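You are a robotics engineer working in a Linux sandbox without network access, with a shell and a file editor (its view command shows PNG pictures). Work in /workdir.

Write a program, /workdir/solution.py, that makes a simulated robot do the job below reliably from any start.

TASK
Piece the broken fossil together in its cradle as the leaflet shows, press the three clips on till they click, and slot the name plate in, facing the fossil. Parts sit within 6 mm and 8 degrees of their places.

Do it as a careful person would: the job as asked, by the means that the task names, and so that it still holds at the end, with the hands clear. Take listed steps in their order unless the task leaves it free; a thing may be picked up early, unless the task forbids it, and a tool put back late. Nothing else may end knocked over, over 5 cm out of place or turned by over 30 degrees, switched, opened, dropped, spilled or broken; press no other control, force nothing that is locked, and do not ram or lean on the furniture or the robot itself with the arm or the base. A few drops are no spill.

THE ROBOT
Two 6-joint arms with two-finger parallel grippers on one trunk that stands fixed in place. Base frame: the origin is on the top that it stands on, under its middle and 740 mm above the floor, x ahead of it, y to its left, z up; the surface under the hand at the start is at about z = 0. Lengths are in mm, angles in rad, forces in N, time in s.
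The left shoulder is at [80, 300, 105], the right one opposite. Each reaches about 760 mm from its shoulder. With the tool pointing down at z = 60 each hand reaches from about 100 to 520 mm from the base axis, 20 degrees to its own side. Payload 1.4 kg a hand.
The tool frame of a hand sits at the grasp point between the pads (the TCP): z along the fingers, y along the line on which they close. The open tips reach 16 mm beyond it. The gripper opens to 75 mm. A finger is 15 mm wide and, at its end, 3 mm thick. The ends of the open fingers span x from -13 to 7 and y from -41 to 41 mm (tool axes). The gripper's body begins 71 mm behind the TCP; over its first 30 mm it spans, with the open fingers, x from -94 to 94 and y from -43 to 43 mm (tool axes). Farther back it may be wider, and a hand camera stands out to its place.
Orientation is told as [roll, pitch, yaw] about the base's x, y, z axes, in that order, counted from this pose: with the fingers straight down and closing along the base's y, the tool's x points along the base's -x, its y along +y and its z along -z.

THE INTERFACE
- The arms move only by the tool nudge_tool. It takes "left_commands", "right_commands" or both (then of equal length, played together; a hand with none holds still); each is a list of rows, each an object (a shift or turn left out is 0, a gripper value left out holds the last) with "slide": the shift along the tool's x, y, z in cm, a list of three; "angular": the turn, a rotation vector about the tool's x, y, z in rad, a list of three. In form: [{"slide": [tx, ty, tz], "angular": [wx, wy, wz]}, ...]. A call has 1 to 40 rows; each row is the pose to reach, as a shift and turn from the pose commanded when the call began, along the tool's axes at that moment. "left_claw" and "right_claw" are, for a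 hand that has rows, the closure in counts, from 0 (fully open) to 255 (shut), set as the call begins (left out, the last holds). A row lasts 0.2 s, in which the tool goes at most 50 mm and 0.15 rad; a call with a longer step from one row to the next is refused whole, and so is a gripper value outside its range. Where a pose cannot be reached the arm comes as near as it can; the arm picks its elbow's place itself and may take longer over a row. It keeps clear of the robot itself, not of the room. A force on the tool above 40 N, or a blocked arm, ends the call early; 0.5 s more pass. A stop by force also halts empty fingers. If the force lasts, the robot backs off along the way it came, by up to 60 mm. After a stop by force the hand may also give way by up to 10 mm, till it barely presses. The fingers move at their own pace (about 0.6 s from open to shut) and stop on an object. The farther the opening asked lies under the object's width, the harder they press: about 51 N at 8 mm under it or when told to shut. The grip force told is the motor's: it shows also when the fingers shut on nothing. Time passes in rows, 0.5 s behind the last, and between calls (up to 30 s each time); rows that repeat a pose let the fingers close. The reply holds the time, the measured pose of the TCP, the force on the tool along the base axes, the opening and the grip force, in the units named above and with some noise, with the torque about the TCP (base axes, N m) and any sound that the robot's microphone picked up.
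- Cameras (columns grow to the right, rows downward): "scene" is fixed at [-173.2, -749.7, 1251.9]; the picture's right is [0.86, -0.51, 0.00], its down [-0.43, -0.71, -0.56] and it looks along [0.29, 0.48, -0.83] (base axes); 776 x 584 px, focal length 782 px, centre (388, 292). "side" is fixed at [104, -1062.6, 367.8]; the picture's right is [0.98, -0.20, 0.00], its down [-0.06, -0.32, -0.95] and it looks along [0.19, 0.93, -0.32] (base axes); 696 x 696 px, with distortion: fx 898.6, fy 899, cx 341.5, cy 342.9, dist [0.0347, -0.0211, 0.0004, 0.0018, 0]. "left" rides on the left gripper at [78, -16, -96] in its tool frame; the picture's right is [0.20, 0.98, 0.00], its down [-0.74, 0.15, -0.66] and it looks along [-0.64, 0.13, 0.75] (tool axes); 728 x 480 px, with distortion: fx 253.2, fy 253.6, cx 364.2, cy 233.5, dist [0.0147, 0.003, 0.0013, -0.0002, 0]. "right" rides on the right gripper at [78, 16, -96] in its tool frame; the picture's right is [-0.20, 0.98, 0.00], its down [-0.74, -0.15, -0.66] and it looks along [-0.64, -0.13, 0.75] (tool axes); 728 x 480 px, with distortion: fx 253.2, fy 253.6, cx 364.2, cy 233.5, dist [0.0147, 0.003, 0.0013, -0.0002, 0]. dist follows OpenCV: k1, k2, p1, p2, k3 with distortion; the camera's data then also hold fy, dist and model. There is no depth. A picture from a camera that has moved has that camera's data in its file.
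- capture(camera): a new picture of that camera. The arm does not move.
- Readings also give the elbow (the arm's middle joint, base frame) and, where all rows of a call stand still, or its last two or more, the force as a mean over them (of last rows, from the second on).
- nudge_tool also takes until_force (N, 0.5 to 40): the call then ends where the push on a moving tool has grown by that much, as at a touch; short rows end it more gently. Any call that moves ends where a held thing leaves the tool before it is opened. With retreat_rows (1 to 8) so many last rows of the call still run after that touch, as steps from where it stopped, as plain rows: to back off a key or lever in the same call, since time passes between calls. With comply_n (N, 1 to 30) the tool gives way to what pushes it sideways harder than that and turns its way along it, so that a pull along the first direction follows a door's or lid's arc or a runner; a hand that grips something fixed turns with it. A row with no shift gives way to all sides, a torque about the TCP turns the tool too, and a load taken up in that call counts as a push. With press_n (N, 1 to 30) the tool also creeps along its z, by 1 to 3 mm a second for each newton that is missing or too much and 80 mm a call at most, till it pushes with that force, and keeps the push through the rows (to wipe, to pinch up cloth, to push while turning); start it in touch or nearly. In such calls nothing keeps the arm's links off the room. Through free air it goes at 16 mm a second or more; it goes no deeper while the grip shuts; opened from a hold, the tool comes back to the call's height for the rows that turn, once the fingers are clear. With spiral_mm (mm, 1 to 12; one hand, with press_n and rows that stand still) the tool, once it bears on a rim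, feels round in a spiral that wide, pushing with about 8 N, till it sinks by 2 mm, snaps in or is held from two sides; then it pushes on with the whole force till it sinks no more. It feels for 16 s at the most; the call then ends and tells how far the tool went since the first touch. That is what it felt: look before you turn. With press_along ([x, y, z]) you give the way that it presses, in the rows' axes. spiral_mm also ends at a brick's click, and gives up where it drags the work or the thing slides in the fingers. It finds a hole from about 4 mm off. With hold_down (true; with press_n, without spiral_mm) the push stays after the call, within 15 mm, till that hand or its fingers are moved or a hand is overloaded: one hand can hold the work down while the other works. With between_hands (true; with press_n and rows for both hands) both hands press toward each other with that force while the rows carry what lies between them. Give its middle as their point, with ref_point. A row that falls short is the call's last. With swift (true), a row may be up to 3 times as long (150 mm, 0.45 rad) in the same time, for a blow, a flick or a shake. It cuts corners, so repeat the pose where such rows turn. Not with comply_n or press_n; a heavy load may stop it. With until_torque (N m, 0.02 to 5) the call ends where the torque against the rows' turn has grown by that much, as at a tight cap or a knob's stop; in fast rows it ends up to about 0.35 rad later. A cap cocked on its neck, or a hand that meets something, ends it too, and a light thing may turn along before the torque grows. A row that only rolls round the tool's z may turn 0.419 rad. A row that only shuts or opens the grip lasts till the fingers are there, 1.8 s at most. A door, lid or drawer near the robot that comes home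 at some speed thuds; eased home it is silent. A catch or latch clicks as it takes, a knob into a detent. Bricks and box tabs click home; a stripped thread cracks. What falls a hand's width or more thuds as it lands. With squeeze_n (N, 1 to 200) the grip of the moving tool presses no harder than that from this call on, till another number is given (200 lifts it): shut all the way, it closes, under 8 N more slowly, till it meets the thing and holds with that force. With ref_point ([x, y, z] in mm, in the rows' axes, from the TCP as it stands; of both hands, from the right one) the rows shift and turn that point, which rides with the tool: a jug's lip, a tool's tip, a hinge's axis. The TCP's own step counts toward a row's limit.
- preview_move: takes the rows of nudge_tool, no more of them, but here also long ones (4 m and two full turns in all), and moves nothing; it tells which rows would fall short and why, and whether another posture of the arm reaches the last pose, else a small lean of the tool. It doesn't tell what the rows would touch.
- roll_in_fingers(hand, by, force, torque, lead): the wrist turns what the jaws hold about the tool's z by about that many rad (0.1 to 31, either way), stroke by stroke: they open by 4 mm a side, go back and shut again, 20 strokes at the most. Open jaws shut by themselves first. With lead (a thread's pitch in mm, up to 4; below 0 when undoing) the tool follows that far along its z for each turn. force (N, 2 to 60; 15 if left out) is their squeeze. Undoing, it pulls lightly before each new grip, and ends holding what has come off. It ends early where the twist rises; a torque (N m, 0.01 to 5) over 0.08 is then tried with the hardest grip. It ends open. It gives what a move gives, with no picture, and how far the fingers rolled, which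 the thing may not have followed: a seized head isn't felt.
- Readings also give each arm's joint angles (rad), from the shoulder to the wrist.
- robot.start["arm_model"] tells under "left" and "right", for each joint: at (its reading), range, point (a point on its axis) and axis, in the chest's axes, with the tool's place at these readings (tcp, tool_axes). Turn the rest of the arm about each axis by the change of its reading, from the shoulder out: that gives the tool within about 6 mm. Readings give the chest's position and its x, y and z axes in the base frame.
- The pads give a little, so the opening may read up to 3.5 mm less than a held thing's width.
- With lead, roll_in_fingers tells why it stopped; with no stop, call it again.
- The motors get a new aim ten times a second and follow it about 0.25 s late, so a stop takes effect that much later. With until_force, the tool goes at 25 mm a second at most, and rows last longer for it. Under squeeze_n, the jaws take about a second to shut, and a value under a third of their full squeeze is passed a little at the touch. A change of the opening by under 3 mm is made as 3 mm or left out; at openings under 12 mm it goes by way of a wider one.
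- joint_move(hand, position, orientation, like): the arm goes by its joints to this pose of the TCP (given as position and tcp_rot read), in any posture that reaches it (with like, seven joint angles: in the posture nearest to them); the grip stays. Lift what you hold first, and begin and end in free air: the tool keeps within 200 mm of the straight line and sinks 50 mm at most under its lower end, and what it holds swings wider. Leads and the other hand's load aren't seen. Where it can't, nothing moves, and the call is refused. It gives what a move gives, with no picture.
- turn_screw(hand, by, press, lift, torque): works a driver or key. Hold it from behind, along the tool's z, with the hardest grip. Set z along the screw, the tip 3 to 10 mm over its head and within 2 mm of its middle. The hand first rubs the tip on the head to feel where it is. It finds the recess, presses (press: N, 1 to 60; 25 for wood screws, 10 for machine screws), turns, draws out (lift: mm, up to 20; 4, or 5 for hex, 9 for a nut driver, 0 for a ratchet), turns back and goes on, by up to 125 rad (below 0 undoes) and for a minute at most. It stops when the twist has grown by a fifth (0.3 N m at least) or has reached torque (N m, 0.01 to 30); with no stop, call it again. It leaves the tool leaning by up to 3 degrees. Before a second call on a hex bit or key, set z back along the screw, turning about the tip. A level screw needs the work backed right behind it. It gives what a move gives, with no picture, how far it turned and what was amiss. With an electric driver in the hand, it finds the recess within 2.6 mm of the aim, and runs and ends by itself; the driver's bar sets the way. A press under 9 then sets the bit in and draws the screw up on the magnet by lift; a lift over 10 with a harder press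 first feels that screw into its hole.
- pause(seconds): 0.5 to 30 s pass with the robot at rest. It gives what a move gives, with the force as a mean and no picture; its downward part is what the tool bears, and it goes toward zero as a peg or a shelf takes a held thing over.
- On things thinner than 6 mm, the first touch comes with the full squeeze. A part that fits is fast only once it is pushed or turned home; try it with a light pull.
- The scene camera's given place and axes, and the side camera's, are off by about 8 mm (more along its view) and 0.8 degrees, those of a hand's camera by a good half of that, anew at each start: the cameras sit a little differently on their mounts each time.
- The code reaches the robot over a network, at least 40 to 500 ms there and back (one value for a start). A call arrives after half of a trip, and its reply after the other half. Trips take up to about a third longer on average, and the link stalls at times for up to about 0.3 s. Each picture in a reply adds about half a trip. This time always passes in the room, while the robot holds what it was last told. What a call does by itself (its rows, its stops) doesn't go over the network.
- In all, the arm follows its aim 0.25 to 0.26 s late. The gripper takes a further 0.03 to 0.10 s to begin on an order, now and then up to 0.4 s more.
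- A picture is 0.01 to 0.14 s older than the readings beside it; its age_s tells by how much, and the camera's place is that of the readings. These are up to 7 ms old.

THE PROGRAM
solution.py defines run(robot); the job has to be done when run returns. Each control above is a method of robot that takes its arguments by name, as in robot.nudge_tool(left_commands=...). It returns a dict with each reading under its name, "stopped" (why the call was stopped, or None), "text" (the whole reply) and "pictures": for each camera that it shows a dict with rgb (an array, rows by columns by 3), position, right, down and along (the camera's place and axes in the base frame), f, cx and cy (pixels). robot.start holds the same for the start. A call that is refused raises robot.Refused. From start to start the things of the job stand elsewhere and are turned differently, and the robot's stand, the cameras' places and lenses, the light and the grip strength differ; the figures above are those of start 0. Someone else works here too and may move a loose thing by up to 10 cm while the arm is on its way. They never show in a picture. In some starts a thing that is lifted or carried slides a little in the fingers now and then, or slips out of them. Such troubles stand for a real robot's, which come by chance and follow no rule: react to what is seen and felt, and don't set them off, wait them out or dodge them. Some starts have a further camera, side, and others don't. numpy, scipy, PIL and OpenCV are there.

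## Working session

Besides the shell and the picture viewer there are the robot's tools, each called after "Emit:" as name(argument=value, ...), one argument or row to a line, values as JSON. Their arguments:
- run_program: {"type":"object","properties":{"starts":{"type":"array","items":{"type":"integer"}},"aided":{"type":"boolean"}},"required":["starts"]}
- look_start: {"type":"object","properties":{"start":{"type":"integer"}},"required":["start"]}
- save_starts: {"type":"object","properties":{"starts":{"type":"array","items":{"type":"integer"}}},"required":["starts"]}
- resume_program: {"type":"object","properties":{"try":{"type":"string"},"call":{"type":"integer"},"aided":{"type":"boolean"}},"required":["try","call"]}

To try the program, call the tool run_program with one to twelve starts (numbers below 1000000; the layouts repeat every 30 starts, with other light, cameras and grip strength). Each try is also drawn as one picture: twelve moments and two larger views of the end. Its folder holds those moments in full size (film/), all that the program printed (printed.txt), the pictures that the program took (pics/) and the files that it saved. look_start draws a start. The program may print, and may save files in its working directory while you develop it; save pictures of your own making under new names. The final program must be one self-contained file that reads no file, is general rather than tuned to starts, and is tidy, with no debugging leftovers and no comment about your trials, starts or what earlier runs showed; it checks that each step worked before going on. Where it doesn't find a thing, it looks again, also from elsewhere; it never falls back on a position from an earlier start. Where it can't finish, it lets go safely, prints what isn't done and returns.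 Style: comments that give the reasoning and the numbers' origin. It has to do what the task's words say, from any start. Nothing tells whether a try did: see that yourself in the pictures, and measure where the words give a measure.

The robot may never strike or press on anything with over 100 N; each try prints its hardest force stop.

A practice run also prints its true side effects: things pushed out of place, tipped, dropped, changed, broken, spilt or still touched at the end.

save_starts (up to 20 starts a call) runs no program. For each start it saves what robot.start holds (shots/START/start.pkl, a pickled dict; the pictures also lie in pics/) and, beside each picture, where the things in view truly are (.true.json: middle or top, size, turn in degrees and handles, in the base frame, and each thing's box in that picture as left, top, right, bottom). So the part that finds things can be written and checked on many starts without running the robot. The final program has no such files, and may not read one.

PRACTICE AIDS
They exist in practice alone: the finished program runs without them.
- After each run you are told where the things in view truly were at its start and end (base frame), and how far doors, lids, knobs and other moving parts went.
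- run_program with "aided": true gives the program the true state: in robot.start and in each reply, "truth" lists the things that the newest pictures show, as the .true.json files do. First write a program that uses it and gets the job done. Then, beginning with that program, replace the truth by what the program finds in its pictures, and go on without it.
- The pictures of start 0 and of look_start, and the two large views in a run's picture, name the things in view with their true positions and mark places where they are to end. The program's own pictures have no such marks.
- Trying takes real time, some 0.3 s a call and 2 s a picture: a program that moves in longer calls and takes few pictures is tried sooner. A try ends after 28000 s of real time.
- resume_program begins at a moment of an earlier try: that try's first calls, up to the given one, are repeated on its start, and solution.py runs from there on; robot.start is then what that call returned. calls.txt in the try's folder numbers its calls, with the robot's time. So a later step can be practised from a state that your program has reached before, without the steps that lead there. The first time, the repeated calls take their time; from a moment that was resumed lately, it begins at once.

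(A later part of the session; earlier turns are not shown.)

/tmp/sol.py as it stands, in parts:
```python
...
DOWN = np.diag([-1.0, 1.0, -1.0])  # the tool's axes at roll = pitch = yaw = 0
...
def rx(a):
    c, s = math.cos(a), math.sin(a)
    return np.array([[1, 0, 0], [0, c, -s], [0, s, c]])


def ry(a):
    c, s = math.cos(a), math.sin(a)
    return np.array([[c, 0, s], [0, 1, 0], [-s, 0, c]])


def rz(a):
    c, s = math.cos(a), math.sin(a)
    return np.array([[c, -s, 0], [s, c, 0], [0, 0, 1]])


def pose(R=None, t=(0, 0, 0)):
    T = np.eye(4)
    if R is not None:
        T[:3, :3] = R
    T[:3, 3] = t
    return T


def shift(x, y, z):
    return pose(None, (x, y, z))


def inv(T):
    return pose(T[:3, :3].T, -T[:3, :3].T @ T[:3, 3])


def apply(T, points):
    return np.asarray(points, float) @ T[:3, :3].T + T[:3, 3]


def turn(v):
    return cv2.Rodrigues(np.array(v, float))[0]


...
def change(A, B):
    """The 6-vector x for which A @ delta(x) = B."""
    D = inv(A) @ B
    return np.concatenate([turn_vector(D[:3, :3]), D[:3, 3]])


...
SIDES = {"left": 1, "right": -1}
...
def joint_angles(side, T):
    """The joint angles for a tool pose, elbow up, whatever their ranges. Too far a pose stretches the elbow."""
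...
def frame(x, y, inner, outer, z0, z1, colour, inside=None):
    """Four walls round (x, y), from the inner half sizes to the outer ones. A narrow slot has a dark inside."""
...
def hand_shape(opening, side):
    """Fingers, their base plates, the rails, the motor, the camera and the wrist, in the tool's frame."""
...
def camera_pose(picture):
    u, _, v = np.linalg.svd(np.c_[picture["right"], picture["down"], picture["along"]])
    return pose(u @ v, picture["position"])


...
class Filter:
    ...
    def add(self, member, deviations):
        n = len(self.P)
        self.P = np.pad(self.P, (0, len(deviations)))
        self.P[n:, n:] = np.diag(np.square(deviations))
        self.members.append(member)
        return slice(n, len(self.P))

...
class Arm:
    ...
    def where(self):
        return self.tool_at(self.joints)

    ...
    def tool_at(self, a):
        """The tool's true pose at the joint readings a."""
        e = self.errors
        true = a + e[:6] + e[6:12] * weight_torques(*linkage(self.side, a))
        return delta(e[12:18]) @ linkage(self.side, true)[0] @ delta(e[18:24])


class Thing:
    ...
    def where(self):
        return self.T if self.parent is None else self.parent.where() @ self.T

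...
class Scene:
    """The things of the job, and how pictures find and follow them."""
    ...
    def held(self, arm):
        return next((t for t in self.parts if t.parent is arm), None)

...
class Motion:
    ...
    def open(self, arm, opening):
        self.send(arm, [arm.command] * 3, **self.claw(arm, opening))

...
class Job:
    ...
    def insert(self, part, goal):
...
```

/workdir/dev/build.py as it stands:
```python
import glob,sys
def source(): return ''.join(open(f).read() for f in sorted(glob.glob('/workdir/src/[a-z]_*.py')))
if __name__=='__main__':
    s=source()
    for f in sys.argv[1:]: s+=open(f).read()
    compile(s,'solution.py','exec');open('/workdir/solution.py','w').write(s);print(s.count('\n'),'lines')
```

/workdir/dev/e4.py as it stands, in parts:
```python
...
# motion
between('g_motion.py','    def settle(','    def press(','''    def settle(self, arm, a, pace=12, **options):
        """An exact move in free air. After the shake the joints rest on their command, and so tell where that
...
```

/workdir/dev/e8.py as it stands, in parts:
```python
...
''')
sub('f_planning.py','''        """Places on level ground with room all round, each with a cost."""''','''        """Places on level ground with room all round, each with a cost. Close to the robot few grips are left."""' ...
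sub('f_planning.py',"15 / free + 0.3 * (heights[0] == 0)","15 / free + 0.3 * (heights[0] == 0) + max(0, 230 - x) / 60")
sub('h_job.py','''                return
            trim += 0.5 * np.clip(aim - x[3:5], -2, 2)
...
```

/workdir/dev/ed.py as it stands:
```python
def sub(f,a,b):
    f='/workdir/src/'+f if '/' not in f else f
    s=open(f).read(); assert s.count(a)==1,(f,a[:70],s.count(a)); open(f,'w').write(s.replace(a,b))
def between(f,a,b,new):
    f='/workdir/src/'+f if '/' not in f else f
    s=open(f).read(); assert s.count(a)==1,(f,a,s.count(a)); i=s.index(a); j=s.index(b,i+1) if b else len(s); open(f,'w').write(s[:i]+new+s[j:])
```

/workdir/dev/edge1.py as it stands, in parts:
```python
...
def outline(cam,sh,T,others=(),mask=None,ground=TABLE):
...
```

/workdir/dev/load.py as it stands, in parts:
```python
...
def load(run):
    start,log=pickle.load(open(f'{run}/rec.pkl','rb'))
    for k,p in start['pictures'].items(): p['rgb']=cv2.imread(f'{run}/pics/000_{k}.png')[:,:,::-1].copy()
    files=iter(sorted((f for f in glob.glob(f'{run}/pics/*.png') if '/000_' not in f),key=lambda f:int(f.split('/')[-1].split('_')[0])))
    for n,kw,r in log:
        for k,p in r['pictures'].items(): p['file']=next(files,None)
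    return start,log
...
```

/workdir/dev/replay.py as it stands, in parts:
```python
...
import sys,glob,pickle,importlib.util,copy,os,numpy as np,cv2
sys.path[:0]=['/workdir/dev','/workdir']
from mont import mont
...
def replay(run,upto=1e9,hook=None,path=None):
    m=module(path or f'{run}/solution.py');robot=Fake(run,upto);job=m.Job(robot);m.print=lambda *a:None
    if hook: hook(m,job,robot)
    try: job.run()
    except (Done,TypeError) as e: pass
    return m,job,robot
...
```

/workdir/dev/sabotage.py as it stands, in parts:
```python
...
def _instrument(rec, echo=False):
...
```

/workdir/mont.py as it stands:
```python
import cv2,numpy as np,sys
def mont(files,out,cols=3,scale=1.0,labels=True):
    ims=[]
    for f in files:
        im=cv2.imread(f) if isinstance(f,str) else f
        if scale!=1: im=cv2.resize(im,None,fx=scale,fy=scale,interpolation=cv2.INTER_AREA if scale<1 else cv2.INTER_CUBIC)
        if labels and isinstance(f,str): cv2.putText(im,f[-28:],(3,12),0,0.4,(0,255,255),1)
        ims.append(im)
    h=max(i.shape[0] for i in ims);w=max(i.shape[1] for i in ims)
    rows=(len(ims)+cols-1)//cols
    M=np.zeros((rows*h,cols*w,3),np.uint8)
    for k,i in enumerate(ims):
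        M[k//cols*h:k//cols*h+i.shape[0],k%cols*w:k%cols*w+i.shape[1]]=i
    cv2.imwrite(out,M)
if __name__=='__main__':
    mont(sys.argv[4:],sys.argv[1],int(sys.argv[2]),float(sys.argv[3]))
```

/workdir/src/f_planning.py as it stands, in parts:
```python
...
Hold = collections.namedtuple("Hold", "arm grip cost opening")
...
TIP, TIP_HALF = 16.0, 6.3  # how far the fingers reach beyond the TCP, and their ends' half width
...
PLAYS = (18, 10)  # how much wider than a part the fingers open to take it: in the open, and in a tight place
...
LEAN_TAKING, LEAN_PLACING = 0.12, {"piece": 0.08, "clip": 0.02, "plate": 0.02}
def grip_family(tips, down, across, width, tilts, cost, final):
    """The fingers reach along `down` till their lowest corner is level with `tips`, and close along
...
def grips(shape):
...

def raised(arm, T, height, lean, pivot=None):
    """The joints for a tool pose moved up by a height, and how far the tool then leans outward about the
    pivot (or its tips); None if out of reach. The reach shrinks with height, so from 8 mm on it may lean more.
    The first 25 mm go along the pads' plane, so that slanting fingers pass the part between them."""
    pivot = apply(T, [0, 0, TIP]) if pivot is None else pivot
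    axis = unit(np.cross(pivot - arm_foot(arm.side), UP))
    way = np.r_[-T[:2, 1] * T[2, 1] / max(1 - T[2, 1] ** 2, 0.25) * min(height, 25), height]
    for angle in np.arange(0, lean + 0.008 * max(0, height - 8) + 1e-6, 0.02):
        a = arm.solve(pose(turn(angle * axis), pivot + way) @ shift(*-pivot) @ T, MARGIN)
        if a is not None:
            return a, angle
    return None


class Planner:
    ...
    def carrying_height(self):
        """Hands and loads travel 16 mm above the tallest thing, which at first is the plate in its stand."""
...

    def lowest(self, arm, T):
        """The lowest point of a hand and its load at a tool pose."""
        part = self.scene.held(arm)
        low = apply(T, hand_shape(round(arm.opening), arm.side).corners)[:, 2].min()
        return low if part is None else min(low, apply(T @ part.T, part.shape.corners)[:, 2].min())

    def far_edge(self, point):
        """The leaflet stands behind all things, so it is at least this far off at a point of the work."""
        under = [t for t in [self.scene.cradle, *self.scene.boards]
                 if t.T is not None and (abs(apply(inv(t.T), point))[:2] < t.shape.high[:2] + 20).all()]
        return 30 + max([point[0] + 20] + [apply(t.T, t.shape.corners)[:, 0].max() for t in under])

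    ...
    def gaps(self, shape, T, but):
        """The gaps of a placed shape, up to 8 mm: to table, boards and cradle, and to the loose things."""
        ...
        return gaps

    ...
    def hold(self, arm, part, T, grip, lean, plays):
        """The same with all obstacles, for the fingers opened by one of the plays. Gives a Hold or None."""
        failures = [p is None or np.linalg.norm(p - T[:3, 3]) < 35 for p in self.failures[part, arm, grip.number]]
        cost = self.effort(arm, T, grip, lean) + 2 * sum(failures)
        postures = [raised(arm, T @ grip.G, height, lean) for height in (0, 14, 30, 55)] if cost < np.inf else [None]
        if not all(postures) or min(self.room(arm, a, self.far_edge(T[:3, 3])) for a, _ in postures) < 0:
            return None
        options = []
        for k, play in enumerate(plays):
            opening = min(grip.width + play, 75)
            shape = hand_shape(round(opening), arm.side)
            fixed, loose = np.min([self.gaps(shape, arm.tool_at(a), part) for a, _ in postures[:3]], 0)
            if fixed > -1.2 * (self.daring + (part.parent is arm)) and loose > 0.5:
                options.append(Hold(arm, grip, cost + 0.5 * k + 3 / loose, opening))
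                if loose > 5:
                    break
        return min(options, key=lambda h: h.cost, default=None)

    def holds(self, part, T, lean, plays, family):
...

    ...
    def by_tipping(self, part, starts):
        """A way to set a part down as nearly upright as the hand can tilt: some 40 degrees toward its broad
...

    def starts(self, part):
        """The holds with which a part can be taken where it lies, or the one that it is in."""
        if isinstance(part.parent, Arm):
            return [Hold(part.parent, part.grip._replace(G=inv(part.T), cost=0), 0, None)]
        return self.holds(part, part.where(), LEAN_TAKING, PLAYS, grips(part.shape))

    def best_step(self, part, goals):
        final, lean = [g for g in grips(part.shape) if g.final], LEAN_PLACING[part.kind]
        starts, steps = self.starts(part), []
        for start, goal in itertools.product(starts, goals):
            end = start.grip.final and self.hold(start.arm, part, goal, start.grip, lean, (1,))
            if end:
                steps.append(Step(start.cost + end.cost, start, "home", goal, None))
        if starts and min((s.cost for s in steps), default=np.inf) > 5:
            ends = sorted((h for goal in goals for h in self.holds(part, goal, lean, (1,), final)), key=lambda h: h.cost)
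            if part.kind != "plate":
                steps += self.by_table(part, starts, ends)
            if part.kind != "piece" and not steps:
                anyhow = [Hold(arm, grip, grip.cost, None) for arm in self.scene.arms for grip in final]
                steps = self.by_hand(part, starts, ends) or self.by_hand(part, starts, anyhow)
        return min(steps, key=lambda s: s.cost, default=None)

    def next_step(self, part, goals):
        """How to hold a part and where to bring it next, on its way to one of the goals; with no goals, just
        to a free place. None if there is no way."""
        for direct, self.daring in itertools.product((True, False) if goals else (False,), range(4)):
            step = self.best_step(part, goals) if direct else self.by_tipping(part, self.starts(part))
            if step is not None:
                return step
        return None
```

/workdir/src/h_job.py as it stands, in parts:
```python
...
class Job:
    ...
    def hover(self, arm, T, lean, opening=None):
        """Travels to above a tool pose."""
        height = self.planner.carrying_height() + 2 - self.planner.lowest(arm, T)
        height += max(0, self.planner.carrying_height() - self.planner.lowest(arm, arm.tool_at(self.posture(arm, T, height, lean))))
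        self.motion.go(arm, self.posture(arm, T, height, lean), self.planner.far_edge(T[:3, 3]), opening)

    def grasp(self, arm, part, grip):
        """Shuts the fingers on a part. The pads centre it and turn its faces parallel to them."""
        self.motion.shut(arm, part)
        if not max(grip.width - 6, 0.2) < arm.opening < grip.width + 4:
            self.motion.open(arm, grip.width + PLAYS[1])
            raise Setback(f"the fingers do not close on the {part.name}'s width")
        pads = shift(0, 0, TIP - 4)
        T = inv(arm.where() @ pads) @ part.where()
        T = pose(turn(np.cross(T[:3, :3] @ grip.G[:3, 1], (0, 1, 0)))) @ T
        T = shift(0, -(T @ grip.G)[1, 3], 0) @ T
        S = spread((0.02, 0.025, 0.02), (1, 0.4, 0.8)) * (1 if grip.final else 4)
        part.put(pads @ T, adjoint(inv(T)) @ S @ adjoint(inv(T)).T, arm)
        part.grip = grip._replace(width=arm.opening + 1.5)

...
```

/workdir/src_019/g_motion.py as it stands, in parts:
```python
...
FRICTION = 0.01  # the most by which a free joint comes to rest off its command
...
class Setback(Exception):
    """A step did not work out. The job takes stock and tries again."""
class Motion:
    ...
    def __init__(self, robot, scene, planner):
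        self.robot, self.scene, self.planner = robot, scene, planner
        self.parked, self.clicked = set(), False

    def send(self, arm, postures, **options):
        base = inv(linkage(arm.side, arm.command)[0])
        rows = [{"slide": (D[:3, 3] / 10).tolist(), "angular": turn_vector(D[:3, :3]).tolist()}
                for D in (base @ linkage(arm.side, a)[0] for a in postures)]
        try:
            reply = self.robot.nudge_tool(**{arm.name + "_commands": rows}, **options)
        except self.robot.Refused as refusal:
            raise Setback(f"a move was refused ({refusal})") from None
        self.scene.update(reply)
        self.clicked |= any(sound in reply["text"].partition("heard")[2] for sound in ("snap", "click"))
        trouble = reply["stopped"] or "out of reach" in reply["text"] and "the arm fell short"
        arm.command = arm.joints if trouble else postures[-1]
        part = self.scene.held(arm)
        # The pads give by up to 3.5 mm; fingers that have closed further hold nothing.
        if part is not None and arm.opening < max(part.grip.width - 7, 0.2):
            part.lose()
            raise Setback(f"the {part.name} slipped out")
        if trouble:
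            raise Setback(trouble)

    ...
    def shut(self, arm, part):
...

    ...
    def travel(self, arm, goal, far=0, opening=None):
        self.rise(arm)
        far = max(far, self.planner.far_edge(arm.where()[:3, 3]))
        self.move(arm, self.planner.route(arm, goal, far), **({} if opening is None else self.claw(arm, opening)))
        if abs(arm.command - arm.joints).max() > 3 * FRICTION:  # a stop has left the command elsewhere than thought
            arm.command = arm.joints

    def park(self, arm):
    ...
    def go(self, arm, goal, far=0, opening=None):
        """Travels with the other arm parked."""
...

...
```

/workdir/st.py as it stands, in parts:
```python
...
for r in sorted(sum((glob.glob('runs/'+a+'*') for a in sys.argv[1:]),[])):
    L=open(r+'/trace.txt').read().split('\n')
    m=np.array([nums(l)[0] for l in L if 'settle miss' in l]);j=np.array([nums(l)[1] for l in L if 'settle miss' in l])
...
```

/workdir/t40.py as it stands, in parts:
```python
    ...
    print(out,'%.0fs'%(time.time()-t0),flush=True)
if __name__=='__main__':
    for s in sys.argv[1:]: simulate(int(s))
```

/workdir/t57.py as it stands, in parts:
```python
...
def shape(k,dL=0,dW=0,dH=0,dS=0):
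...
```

```bash
cd /workdir && cat > dev/states.py <<'E'
"""Dumps the job's state at each search_fallen call of a run, and loads it under the present code."""
import sys,pickle,glob,os,types
sys.path[:0]=['/workdir/dev','/workdir']
from replay import *
def shapes(m): return [m.CRADLE,m.BOARD,m.STAND,m.CLIP,m.PLATE,*m.PIECES]
def save(m,obj,f):
    ids={id(s):k for k,s in enumerate(shapes(m))}
    class P(pickle.Pickler):
        def persistent_id(s,o): return ids.get(id(o)) if isinstance(o,m.Shape) else None
    P(open(f,'wb')).dump(obj)
def restore(m,f):
    sys.modules['runsol']=m;sh=shapes(m)
    class U(pickle.Unpickler):
        def persistent_load(s,k): return sh[k]
    scene,views,part,place,truth=U(open(f,'rb')).load()
    for v in views: v.image=cv2.GaussianBlur(v.rgb.astype(np.float32),(0,0),0.6)
    return scene,views,part,place,truth
def dump(run):
    name=run.split('/')[-1]
    calls=[int(l.split()[0]) for l in open(run+'/trace.txt') if 'FALLEN' in l]
    if not calls: return
    def hook(m,job,robot):
        sys.modules['runsol']=m
        old=m.Scene.search_fallen
        def new(s,views,part,place):
            truth={}
            for n,k,r in robot.rec[max(0,len(robot.log)-7):len(robot.log)+60][::-1]:
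                pass
            near=[t for n,k,r in robot.rec[max(0,len(robot.log)-6):len(robot.log)] if n=='capture' for t in r.get('truth',[])]
            ims=[v.image for v in views]
            for v in views: v.image=None
            save(m,(s,views,part,place,near),'/workdir/states/%s_%d.pkl'%(name,len(robot.log)))
            for v,i in zip(views,ims): v.image=i
            return old(s,views,part,place)
        m.Scene.search_fallen=new
        m._instrument(robot);m.print=lambda *a:None
    replay(run,max(calls),hook)
if __name__=='__main__':
    os.makedirs('/workdir/states',exist_ok=True)
    for run in sys.argv[1:]:
        try: dump(run)
        except Exception as e: print(run,'ERR',repr(e)[:200])
        print(run,'done',flush=True)
E
grep -c FALLEN runs/01[789]*/trace.txt runs/020*/trace.txt | grep -v ":0" | tr '\n' ' '
R=$(grep -l FALLEN runs/01[789]*/trace.txt runs/020*/trace.txt | xargs -n1 dirname)
(echo "$R" | OMP_NUM_THREADS=1 nohup xargs -P2 -n1 python dev/states.py > dump.log 2>&1 &)
python - <<'E'
import pickle,glob,numpy as np
s,l=pickle.load(open('runs/020_start51/rec.pkl','rb'))
print([j['range'] for j in s['arm_model']['left']['joints']] if 'joints' in s['arm_model']['left'] else s['arm_model']['left'])
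J=np.array([r[a+'_joint angles'] for f in glob.glob('runs/020*/rec.pkl') for n,k,r in pickle.load(open(f,'rb'))[1] if n!='capture' for a in('left','right')])
print(J.min(0),J.max(0))
for i in (392,393,394,395,396): print(i,l[i-1][0],l[i-1][2].get('left_joint angles'),l[i-1][2].get('left_position'),l[i-1][2].get('left_tcp_rot'),len(l[i-1][1].get('left_commands',[])))
E
```

```text
runs/017_start19/trace.txt:1 runs/017_start24/trace.txt:4 runs/018_start39/trace.txt:1 runs/018_start40/trace.txt:8 runs/019_start48/trace.txt:2 runs/019_start50/trace.txt:5 runs/019_start51/trace.txt:2 runs/019_start52/trace.txt:5 runs/019_start53/trace.txt:1 runs/019_start55/trace.txt:4 runs/020_start14/trace.txt:7 runs/020_start26/trace.txt:12 runs/020_start28/trace.txt:4 runs/020_start29/trace.txt:3 runs/020_start50/trace.txt:6 runs/020_start51/trace.txt:5 runs/020_start55/trace.txt:1 {'at': [0.00628, 0.44471, 0.0, 1.37532, 1.33186, 1.56835, 0.0082], 'range': [[-2.58309, 3.01942], [-1.53589, 2.05949], [0.0, 0.0], [0.03491, 3.05433], [-1.53589, 1.53589], [0.03491, 3.10669], [-2.05949, 2.05949]], 'point': [[60.0, 300.0, -40.9], [80.0, 299.8, 0.0], [80.0, 299.8, 0.0], [193.6, 299.1, 238.4], [445.8, 297.6, 236.1], [484.5, 297.3, 161.7], [444.7, 297.5, 126.8]], 'axis': [[0.0, 0.0, -1.0], [0.0063, 1.0, 0.0], [0.0, 0.0, 0.0], [0.0063, 1.0, 0.0], [0.0063, 1.0, 0.0], [0.9999, -0.0063, -0.0103], [0.0103, 0.0023, 0.9999]], 'slides': [False, False, False, False, False, False, False], 'tcp': [399.3, 297.1, -3.7], 'tool_axes': [[-0.9999, -0.0019, 0.0103], [-0.002, 1.0, -0.0023], [-0.0103, -0.0023, -0.9999]]}
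[-1.159 -0.611  0.     0.634 -0.768  0.429 -2.018] [1.337 1.059 0.    2.726 1.529 2.484 2.032]
392 nudge_tool [-0.246, -0.318, 0.0, 1.998, 1.452, 1.562, -0.246] [200.4, 345.0, 148.1] [-0.005, -0.01, 0.002] 0
393 nudge_tool [-0.248, -0.318, 0.0, 1.998, 1.452, 1.562, -0.246] [200.4, 345.0, 148.1] [-0.005, -0.01, 0.002] 0
394 nudge_tool [0.524, 0.675, 0.0, 0.819, 1.368, 1.518, -0.014] [444.2, 68.8, 147.1] [-0.047, -0.281, -0.539] 12
395 capture None None None 0
396 nudge_tool [0.227, 0.316, 0.0, 1.192, 1.442, 1.559, -0.106] [397.2, 224.8, 186.8] [0.009, -0.192, -0.335] 13
```

```bash
cd /workdir && cat > t73.py <<'E'
import sys; sys.path.insert(0,'/workdir/dev')
from load import *
start,log=load('runs/'+sys.argv[1]); name=sys.argv[2]; side=SIDES[name]; show=list(map(int,sys.argv[3:]))
def rd(r):
    a,b,c=r[name+'_tcp_rot']; return pose(rz(c)@ry(b)@rx(a)@DOWN,r[name+'_position'])
C=rd(start); D=[]
for i,(n,kw,r) in enumerate(log,1):
    rows=kw.get(name+'_commands')
    if not rows: continue
    path=[C@pose(turn(x['angular']),np.array(x['slide'])*10) for x in rows]
    if 'out of reach' in r['text'] or r['stopped']:
        print(i,'trouble; joint 4 of rows',np.array([joint_angles(side,T)[3] for T in path]).round(3),'read',joint_angles(side,rd(r))[3].round(3)); break
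    C=path[-1]; d=joint_angles(side,C)-joint_angles(side,rd(r)); D.append(d)
    if i in show: print(i,'command',joint_angles(side,C).round(3).tolist(),'minus read',d.round(3).tolist())
D=np.array(D); print(np.percentile(D,[2,50,98],axis=0).round(3).tolist())
E
python t73.py 020_start51 left 20 100 200 300 388 390 394;python t73.py 020_start14 right 460 462 464 466 467
```

```text
394 command [-0.524, 0.686, -0.791, -0.089, -0.056, -0.016] minus read [0.0, 0.014, -0.042, 0.115, -0.005, -0.002]
396 trouble; joint 4 of rows [-0.07 -0.06 -0.04 -0.03 -0.01 -0.    0.01  0.02  0.03  0.04  0.06  0.07  0.07] read -0.13
[[-0.005, -0.009, -0.016, -0.012, -0.005, -0.005], [-0.001, -0.002, -0.001, 0.0, -0.0, 0.001], [0.004, 0.011, 0.007, 0.023, 0.008, 0.007]]
467 command [0.847, 0.825, -0.804, -0.063, -0.017, -0.057] minus read [0.001, 0.001, 0.004, 0.069, -0.004, -0.003]
469 trouble; joint 4 of rows [-0.01  0.04  0.04] read -0.127
[[-0.006, -0.012, -0.035, -0.016, -0.009, -0.007], [0.0, 0.0, -0.005, 0.001, 0.001, -0.001], [0.006, 0.015, 0.008, 0.051, 0.015, 0.01]]
```

```bash
cd /workdir && cat > t74.py <<'E'
import sys; sys.path.insert(0,'/workdir/dev')
from load import *
import pickle
def rd(r,name):
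    a,b,c=r[name+'_tcp_rot']; return pose(rz(c)@ry(b)@rx(a)@DOWN,r[name+'_position'])
for run in sys.argv[1:]:
    start,log=pickle.load(open('runs/'+run+'/rec.pkl','rb')); last=start; out=[]
    mount={a:inv(rd(start,a))@camera_pose(start['pictures'][a]) for a in SIDES}
    for i,(n,kw,r) in enumerate(log,1):
        if n=='capture':
            a=kw['camera']; x=change(rd(last,a),camera_pose(r['pictures'][a])@inv(mount[a]))
            out.append((np.linalg.norm(x[:3]),np.linalg.norm(x[3:]),i))
        else: last=r
    out=np.array(out); print(run,'turn/shift 50,95%',np.percentile(out[:,:2],[50,95],axis=0).round(4).tolist(),'worst',out[np.argsort(-out[:,0])[:5]].round(3).tolist())
start,log=pickle.load(open('runs/020_start51/rec.pkl','rb')); print(log[393][2]['text'][:900])
E
python t74.py 020_start51 020_start14 020_start50 020_start28 018_start40; cat dump.log
```

```text
020_start51 turn/shift 50,95% [[0.002, 0.7036], [0.0038, 1.6194]] worst [[0.005, 2.099, 395.0], [0.005, 1.322, 347.0], [0.004, 0.426, 335.0], [0.004, 1.92, 694.0], [0.004, 1.178, 355.0]]
020_start14 turn/shift 50,95% [[0.0022, 0.852], [0.0045, 1.5418]] worst [[0.016, 4.498, 94.0], [0.007, 1.24, 524.0], [0.007, 2.078, 50.0], [0.006, 0.448, 138.0], [0.006, 1.641, 150.0]]
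020_start50 turn/shift 50,95% [[0.0018, 0.7126], [0.0032, 1.4852]] worst [[0.005, 0.879, 88.0], [0.004, 1.081, 222.0], [0.004, 0.861, 225.0], [0.004, 1.731, 374.0], [0.004, 0.818, 255.0]]
020_start28 turn/shift 50,95% [[0.0021, 0.6562], [0.0046, 1.5918]] worst [[0.006, 1.159, 91.0], [0.006, 1.515, 224.0], [0.006, 2.167, 435.0], [0.005, 1.733, 325.0], [0.005, 1.488, 336.0]]
018_start40 turn/shift 50,95% [[0.0016, 0.6576], [0.0035, 2.0737]] worst [[0.005, 1.006, 452.0], [0.005, 2.0, 100.0], [0.004, 1.88, 176.0], [0.004, 2.686, 595.0], [0.004, 1.235, 289.0]]
time_s: 798.1
left_position: [444.2, 68.8, 147.1]
left_tcp_rot: [-0.047, -0.281, -0.539]
left_contact_force: [-5.3, 3.1, -4.6]
left_moment: [-0.16, -0.31, -0.03]
left_width: 0.6
left_finger_force: 0.0
left_joint angles: [0.524, 0.675, 0.0, 0.819, 1.368, 1.518, -0.014]
left_elbow: [220.0, 207.2, 311.0]
right_position: [202.5, -345.6, 147.0]
right_tcp_rot: [0.009, -0.021, 0.0]
right_contact_force: [0.2, 0.0, 1.2]
right_moment: [0.0, -0.01, -0.01]
right_width: 33.3
right_finger_force: 0.1
right_joint angles: [-0.251, -0.318, 0.0, 2.0, 1.442, 1.557, -0.251]
right_elbow: [-0.1, -284.0, 356.0]
left joints allow a turn about the tool's z of: [2.094, -2.094]
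chest position: [-0.1, 0.1, 105.0]
chest axes: [[1.0, 0.0, 0.0], [0.0, 1.0, 0.0], [0.0, 0.0, 1.0]]
```

```bash
cd /workdir && cat > t75.py <<'E'
import sys; sys.path.insert(0,'/workdir/dev')
from load import *
import pickle
def rd(r,name):
    a,b,c=r[name+'_tcp_rot']; return pose(rz(c)@ry(b)@rx(a)@DOWN,r[name+'_position'])
for run in sorted(glob.glob('runs/01[789]*')+glob.glob('runs/020*')):
  start,log=pickle.load(open(run+'/rec.pkl','rb'))
  for name,side in SIDES.items():
    C=rd(start,name)
    for i,(n,kw,r) in enumerate(log,1):
        rows=kw.get(name+'_commands')
        if not rows: continue
        if 'out of reach' in r['text'] or r['stopped']: break
        C=C@pose(turn(rows[-1]['angular']),np.array(rows[-1]['slide'])*10); a=joint_angles(side,C); d=a-joint_angles(side,rd(r,name))
        if abs(d).max()>0.04 and r[name+'_position'][2]>95: print(run[5:],name[0],i,'cmd',a[1:4].round(2).tolist(),'d',d.round(2).tolist(),np.round(r[name+'_position']).tolist(),r[name+'_contact_force'],r[name+'_moment'])
E
python t75.py | cut -c1-200 | head -30; python - <<'E'
import json,glob
for f in sorted(glob.glob('/workdir/shots/21/pics/*scene.true.json')):
    print([(t['name'],t.get('centre'),t.get('size')) for t in json.load(open(f))['things'] if 'piece' not in t['name'] and 'clip' not in t['name']])
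E
```

```text
017_start2 r 150 cmd [0.83, -0.84, -0.17] d [-0.0, 0.02, -0.04, 0.02, -0.0, -0.0] [228.0, 140.0, 100.0] [-1.0, -1.4, -1.9] [0.02, 0.01, -0.01]
017_start24 l 45 cmd [0.92, -0.87, -0.81] d [0.0, -0.03, 0.05, -0.04, 0.0, 0.0] [358.0, -234.0, 107.0] [4.3, -8.5, 1.7] [0.08, 0.04, -0.01]
017_start24 r 363 cmd [0.83, -0.82, -0.29] d [-0.01, -0.03, 0.05, -0.02, -0.0, -0.0] [477.0, -555.0, 99.0] [-6.0, 3.5, -2.5] [-0.02, -0.07, -0.03]
018_start35 l 346 cmd [0.82, -0.85, -0.24] d [-0.0, 0.03, -0.05, 0.03, 0.0, 0.01] [325.0, -120.0, 115.0] [-1.5, 3.9, -0.5] [-0.04, 0.01, -0.01]
018_start39 r 224 cmd [0.89, -0.92, -0.12] d [0.0, -0.0, 0.04, -0.03, 0.0, -0.01] [486.0, -476.0, 104.0] [1.5, -1.2, 2.6] [-0.02, 0.02, 0.02]
018_start40 r 124 cmd [0.82, -0.8, -0.12] d [0.0, 0.03, -0.04, 0.03, -0.01, -0.01] [318.0, 79.0, 95.0] [-1.3, -2.3, -0.5] [0.05, -0.01, 0.0]
019_start51 l 120 cmd [0.85, -0.89, -0.13] d [-0.0, 0.01, -0.02, 0.1, -0.0, -0.01] [404.0, -34.0, 105.0] [-7.3, 5.2, -6.1] [-0.22, -0.31, 0.09]
019_start51 l 129 cmd [0.86, -0.87, -0.06] d [-0.0, -0.01, 0.0, 0.17, 0.0, 0.0] [403.0, -35.0, 95.0] [2.6, -3.0, 0.0] [-0.35, -0.41, 0.01]
020_start14 r 65 cmd [0.69, -0.79, -0.08] d [0.0, 0.02, -0.03, 0.05, 0.0, 0.0] [392.0, -23.0, 148.0] [-1.5, -1.2, -0.8] [0.09, -0.07, 0.01]
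020_start14 r 81 cmd [0.72, -0.84, -0.09] d [0.0, 0.01, -0.04, 0.07, -0.0, -0.01] [390.0, -604.0, 141.0] [-3.2, 3.7, -3.9] [-0.14, -0.18, 0.0]
020_start14 r 93 cmd [0.76, -0.91, -0.07] d [-0.0, 0.02, -0.05, 0.12, 0.0, -0.0] [511.0, -192.0, 146.0] [2.4, -0.5, -1.7] [0.14, -0.27, -0.04]
020_start14 r 95 cmd [0.46, -0.44, -0.04] d [-0.0, -0.0, -0.01, 0.08, 0.0, -0.01] [465.0, -241.0, 153.0] [-4.4, 0.3, -3.3] [0.03, -0.32, 0.01]
020_start14 r 387 cmd [0.73, -0.88, -0.08] d [0.0, 0.0, -0.01, 0.05, -0.01, 0.0] [358.0, 40.0, 154.0] [-1.5, -2.6, -1.2] [0.11, -0.13, -0.03]
020_start14 r 454 cmd [0.73, -0.88, -0.08] d [-0.0, 0.03, -0.04, 0.05, 0.0, 0.01] [353.0, 36.0, 155.0] [-2.9, -4.0, -2.9] [0.09, -0.09, 0.0]
020_start14 r 467 cmd [0.82, -0.8, -0.06] d [0.0, 0.0, 0.0, 0.07, -0.0, -0.0] [354.0, 32.0, 97.0] [-4.2, -4.9, -3.5] [0.2, -0.17, -0.03]
020_start26 r 640 cmd [0.47, -0.26, -0.27] d [-0.0, -0.01, -0.0, 0.04, 0.02, 0.0] [448.0, -413.0, 100.0] [-0.9, -0.8, -3.7] [-0.24, -0.39, 0.01]
020_start51 l 394 cmd [0.69, -0.79, -0.09] d [0.0, 0.01, -0.04, 0.12, -0.0, -0.0] [444.0, 69.0, 147.0] [-5.3, 3.1, -4.6] [-0.16, -0.31, -0.03]
020_start55 r 242 cmd [0.83, -0.82, -0.06] d [0.0, 0.04, -0.07, 0.03, -0.0, 0.0] [258.0, 110.0, 100.0] [-0.7, -3.4, -0.7] [0.03, -0.01, -0.03]
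[('fossil cradle', [291.0, -224.0, 18.0], [316.0, 132.0, 35.0]), ('name plate', [438.0, -482.0, 32.0], [70.0, 4.0, 46.0]), ('shard board', [331.0, 167.0, 6.0], [220.0, 260.0, 12.0])]
```

```bash
cd /workdir && cat dump.log | tr '\n' ' '; cat > dev/e10.py <<'E'
import sys; sys.path.insert(0,'/workdir/dev')
from ed import *
# the command is taken from the readings only after a stop
sub('g_motion.py',"        self.parked, self.clicked = set(), False\n","""        self.parked, self.clicked = set(), False
        self.adrift = set()  # arms whose command is only guessed since a stop
""")
sub('g_motion.py',"""        arm.command = arm.joints if trouble else postures[-1]
""","""        arm.command = arm.joints if trouble else postures[-1]
        if trouble:
            self.adrift.add(arm)
""")
sub('g_motion.py',"""        if abs(arm.command - arm.joints).max() > 3 * FRICTION:  # a stop has left the command elsewhere than thought
            arm.command = arm.joints
""","""        if arm in self.adrift:  # in free air the joints tell where it is
            self.adrift.remove(arm)
            arm.command = arm.joints
""")
# rough grips
sub('f_planning.py','''def raised(arm, T, height, lean, pivot=None):''','''def rough_grips(shape, T):
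    """Grips from above across a part's whole breadth, at every yaw: for one that has fallen into a tight place."""
    family = []
    for yaw, depth in itertools.product(np.radians(range(0, 180, 15)), (0.65, 0.35)):
        corners = apply(T, shape.corners) @ rz(yaw)
        size = np.ptp(corners, axis=0)
        tips = apply(inv(T), rz(yaw) @ (corners.max(0) - size * (0.5, 0.5, depth)))
        if size[1] < 60:
            family += grip_family(tips, -T[2, :3], rz(yaw)[:, 1] @ T[:3, :3], size[1], (0, 0.3),
                                  size[1] / 5 + 2 / depth, False)
    return [g._replace(number=-1 - n) for n, g in enumerate(family)]


def raised(arm, T, height, lean, pivot=None):''')
between('f_planning.py','    def starts(self, part):','    def best_step','''    def starts(self, part, rough=False):
        """The holds with which a part can be taken where it lies, or the one that it is in."""
        if isinstance(part.parent, Arm):
            return [Hold(part.parent, part.grip._replace(G=inv(part.T), cost=0), 0, None)]
        family = grips(part.shape) + (rough_grips(part.shape, part.where()) if rough else [])
        return self.holds(part, part.where(), LEAN_TAKING, PLAYS, family)

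''')
sub('f_planning.py',"self.by_tipping(part, self.starts(part))","self.by_tipping(part, self.starts(part, rough=True))")
# the hover posture is part of the plan
between('f_planning.py','    def lowest(self, arm, T):','    def far_edge','''    def outline(self, arm):
        """The corners of a hand and its load, in the tool's frame."""
        part, corners = self.scene.held(arm), hand_shape(round(arm.opening), arm.side).corners
        return corners if part is None else np.vstack([corners, apply(part.T, part.shape.corners)])

    def lowest(self, arm, T):
        return apply(T, self.outline(arm))[:, 2].min()

    def above(self, arm, T, lean, corners):
        """Like `raised`, by as much as brings the corners (tool's frame) to carrying height. Leaning takes some back."""
        height, tool, level = 0, T, self.carrying_height() + 2
        for _ in range(2):
            height += max(0, level - apply(tool, corners)[:, 2].min())
            posture = raised(arm, T, height, lean)
            if posture is None:
                break
            tool = arm.tool_at(posture[0])
        return posture

''')
sub('f_planning.py','''        postures = [raised(arm, T @ grip.G, height, lean) for height in (0, 14, 30, 55)] if cost < np.inf else [None]
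''','''        if cost == np.inf:
            return None
        corners = self.outline(arm) if part.parent is arm else hand_shape(round(grip.width), arm.side).corners
        postures = [raised(arm, T @ grip.G, h, lean) for h in (0, 14, 30)] + [self.above(arm, T @ grip.G, lean, corners)]
''')
between('h_job.py','''        height = self.planner.carrying_height() + 2 - self.planner.lowest(arm, T)
        height += max(0''','    def grasp(','''        posture = self.planner.above(arm, T, lean, self.planner.outline(arm))
        if posture is None:
            raise Setback("out of reach")
        self.motion.go(arm, posture[0], self.planner.far_edge(T[:3, 3]), opening)

''')
between('h_job.py','''        self.motion.shut(arm, part)
        if not max(grip.width - 6''','        pads = shift(0, 0, TIP - 4)','''        self.motion.shut(arm, part)
        if grip.final:
            caught = max(grip.width - 6, 0.2) < arm.opening < grip.width + 4
        else:  # a fallen part may lie otherwise than it seemed; any hold will do that has nothing fixed in it
            pinch = hand_shape(max(0, round(arm.opening) - 4), arm.side)
            caught = (arm.opening > max(min(part.shape.high - part.shape.low) - 6, 0.2)
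                      and self.planner.gaps(pinch, shift(0, 0, 4) @ arm.where(), part)[0] > -0.5)
        if not caught:
            self.motion.open(arm, grip.width + PLAYS[1])
            raise Setback(f"the fingers do not close on the {part.name}")
''')
E
python dev/e10.py && python dev/build.py && cat t40.py; ls states | wc -l
```

```text
runs/017_start19 done runs/018_start39 done runs/017_start24 done 2185 lines
from dev.load import *
def layout(s,seed=None):
    st=pickle.load(open(f'shots/{s}/start.pkl','rb'));S=Scene(st);th=truth('start%d'%s)
    if seed is not None:
        rng=np.random.default_rng(seed)
        for a in S.arms: a.errors[:6]+=rng.normal(size=6)*Arm.DEVIATION[:6]*0.8
    def P(t,sh,z=None):
        R=rz(np.radians(t['yaw']))@ry(np.pi/2 if t['tilt']>60 else 0);T=pose(R,np.array(t['centre'])-R@sh.centre)
        if z is not None: T[2,3]=z
        return T
    I=np.eye(6)
    S.cradle.put(P([t for t in th if 'cradle' in t['name']][0],CRADLE,0),I)
    for b,t in zip(S.boards,[t for t in th if 'board' in t['name']]): b.put(P(t,BOARD,0),I)
    tp=[t for t in th if t['name']=='fossil piece'];tp.sort(key=lambda t:t['size'][1])
    if len(tp)<9 or len([t for t in th if t['name']=='bridge clip'])<3: print('incomplete truth',len(tp))
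    for p,t in list(zip(S.pieces,tp))+list(zip(S.clips,[t for t in th if t['name']=='bridge clip'])):
        T=S.resting(p,P(t,p.shape),0.1,1)[0];T[2,3]=max(T[2,3],P(t,p.shape)[2,3]-1);p.put(T,I)
    T=P([t for t in th if 'plate' in t['name']][0],PLATE,9);S.plate.put(T,I);S.stand.put(T,I)
    return S
def simulate(s,seed=None):
    S=layout(s,seed);PL=Planner(S);C=S.cradle.T;out='%2d '%s;t0=time.time()
    todo=[(S.pieces[k],C@shift(PIECE_X[k],TROUGH_Y,DECK+.3),'p%d'%k) for k in range(8,-1,-1)]+[(c,C@shift(x,TROUGH_Y,DECK),'c') for c,x in zip(S.clips,STUDS_X)]+[(S.plate,C@shift(0,SLOT_Y,DECK),'P')]
    for part,goal,nm in todo:
        if part.T is None: continue
        out+=' '+nm+':'
        for n in range(4):
            st=PL.next_step(part,[goal]+[goal@pose(rz(np.pi))]*(part.kind=='clip'))
            if st is None: out+='FAIL';break
            out+=st.hold.arm.name[0].upper()+{'home':'','down':'v','pass':'>'}[st.kind]
            if PL.daring: out+='D%d'%PL.daring
            if st.cost>5: out+='(%.0f)'%st.cost
            if st.kind=='pass': part.put(inv(st.taker.grip.G),np.eye(6),st.taker.arm);part.grip=st.taker.grip
            else: part.put(st.T,np.eye(6))
            if st.kind=='home': break
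        part.put(goal,np.eye(6));part.done=True
    print(out,'%.0fs'%(time.time()-t0),flush=True)
if __name__=='__main__':
    for s in sys.argv[1:]: simulate(int(s))
6
```

```bash
cd /workdir && tail -5 dump.log; ls states | head -80; ps aux | grep python | head; wc -l src/*.py
```

```text
runs/017_start19 done
runs/018_start39 done
runs/017_start24 done
017_start19_226.pkl
017_start24_156.pkl
017_start24_166.pkl
017_start24_178.pkl
017_start24_209.pkl
018_start39_348.pkl
019_start48_153.pkl
agent     9663  0.0  0.0   3528  2400 ?        S    16:13   0:00 xargs -P2 -n1 python dev/states.py
agent     9778  0.0  0.0   4320  2644 ?        S    16:15   0:00 grep python
   163 src/a_geometry.py
   209 src/b_shapes.py
   172 src/c_vision.py
   161 src/d_state.py
   521 src/e_scene.py
   345 src/f_planning.py
   112 src/g_motion.py
   502 src/h_job.py
  2185 total
```

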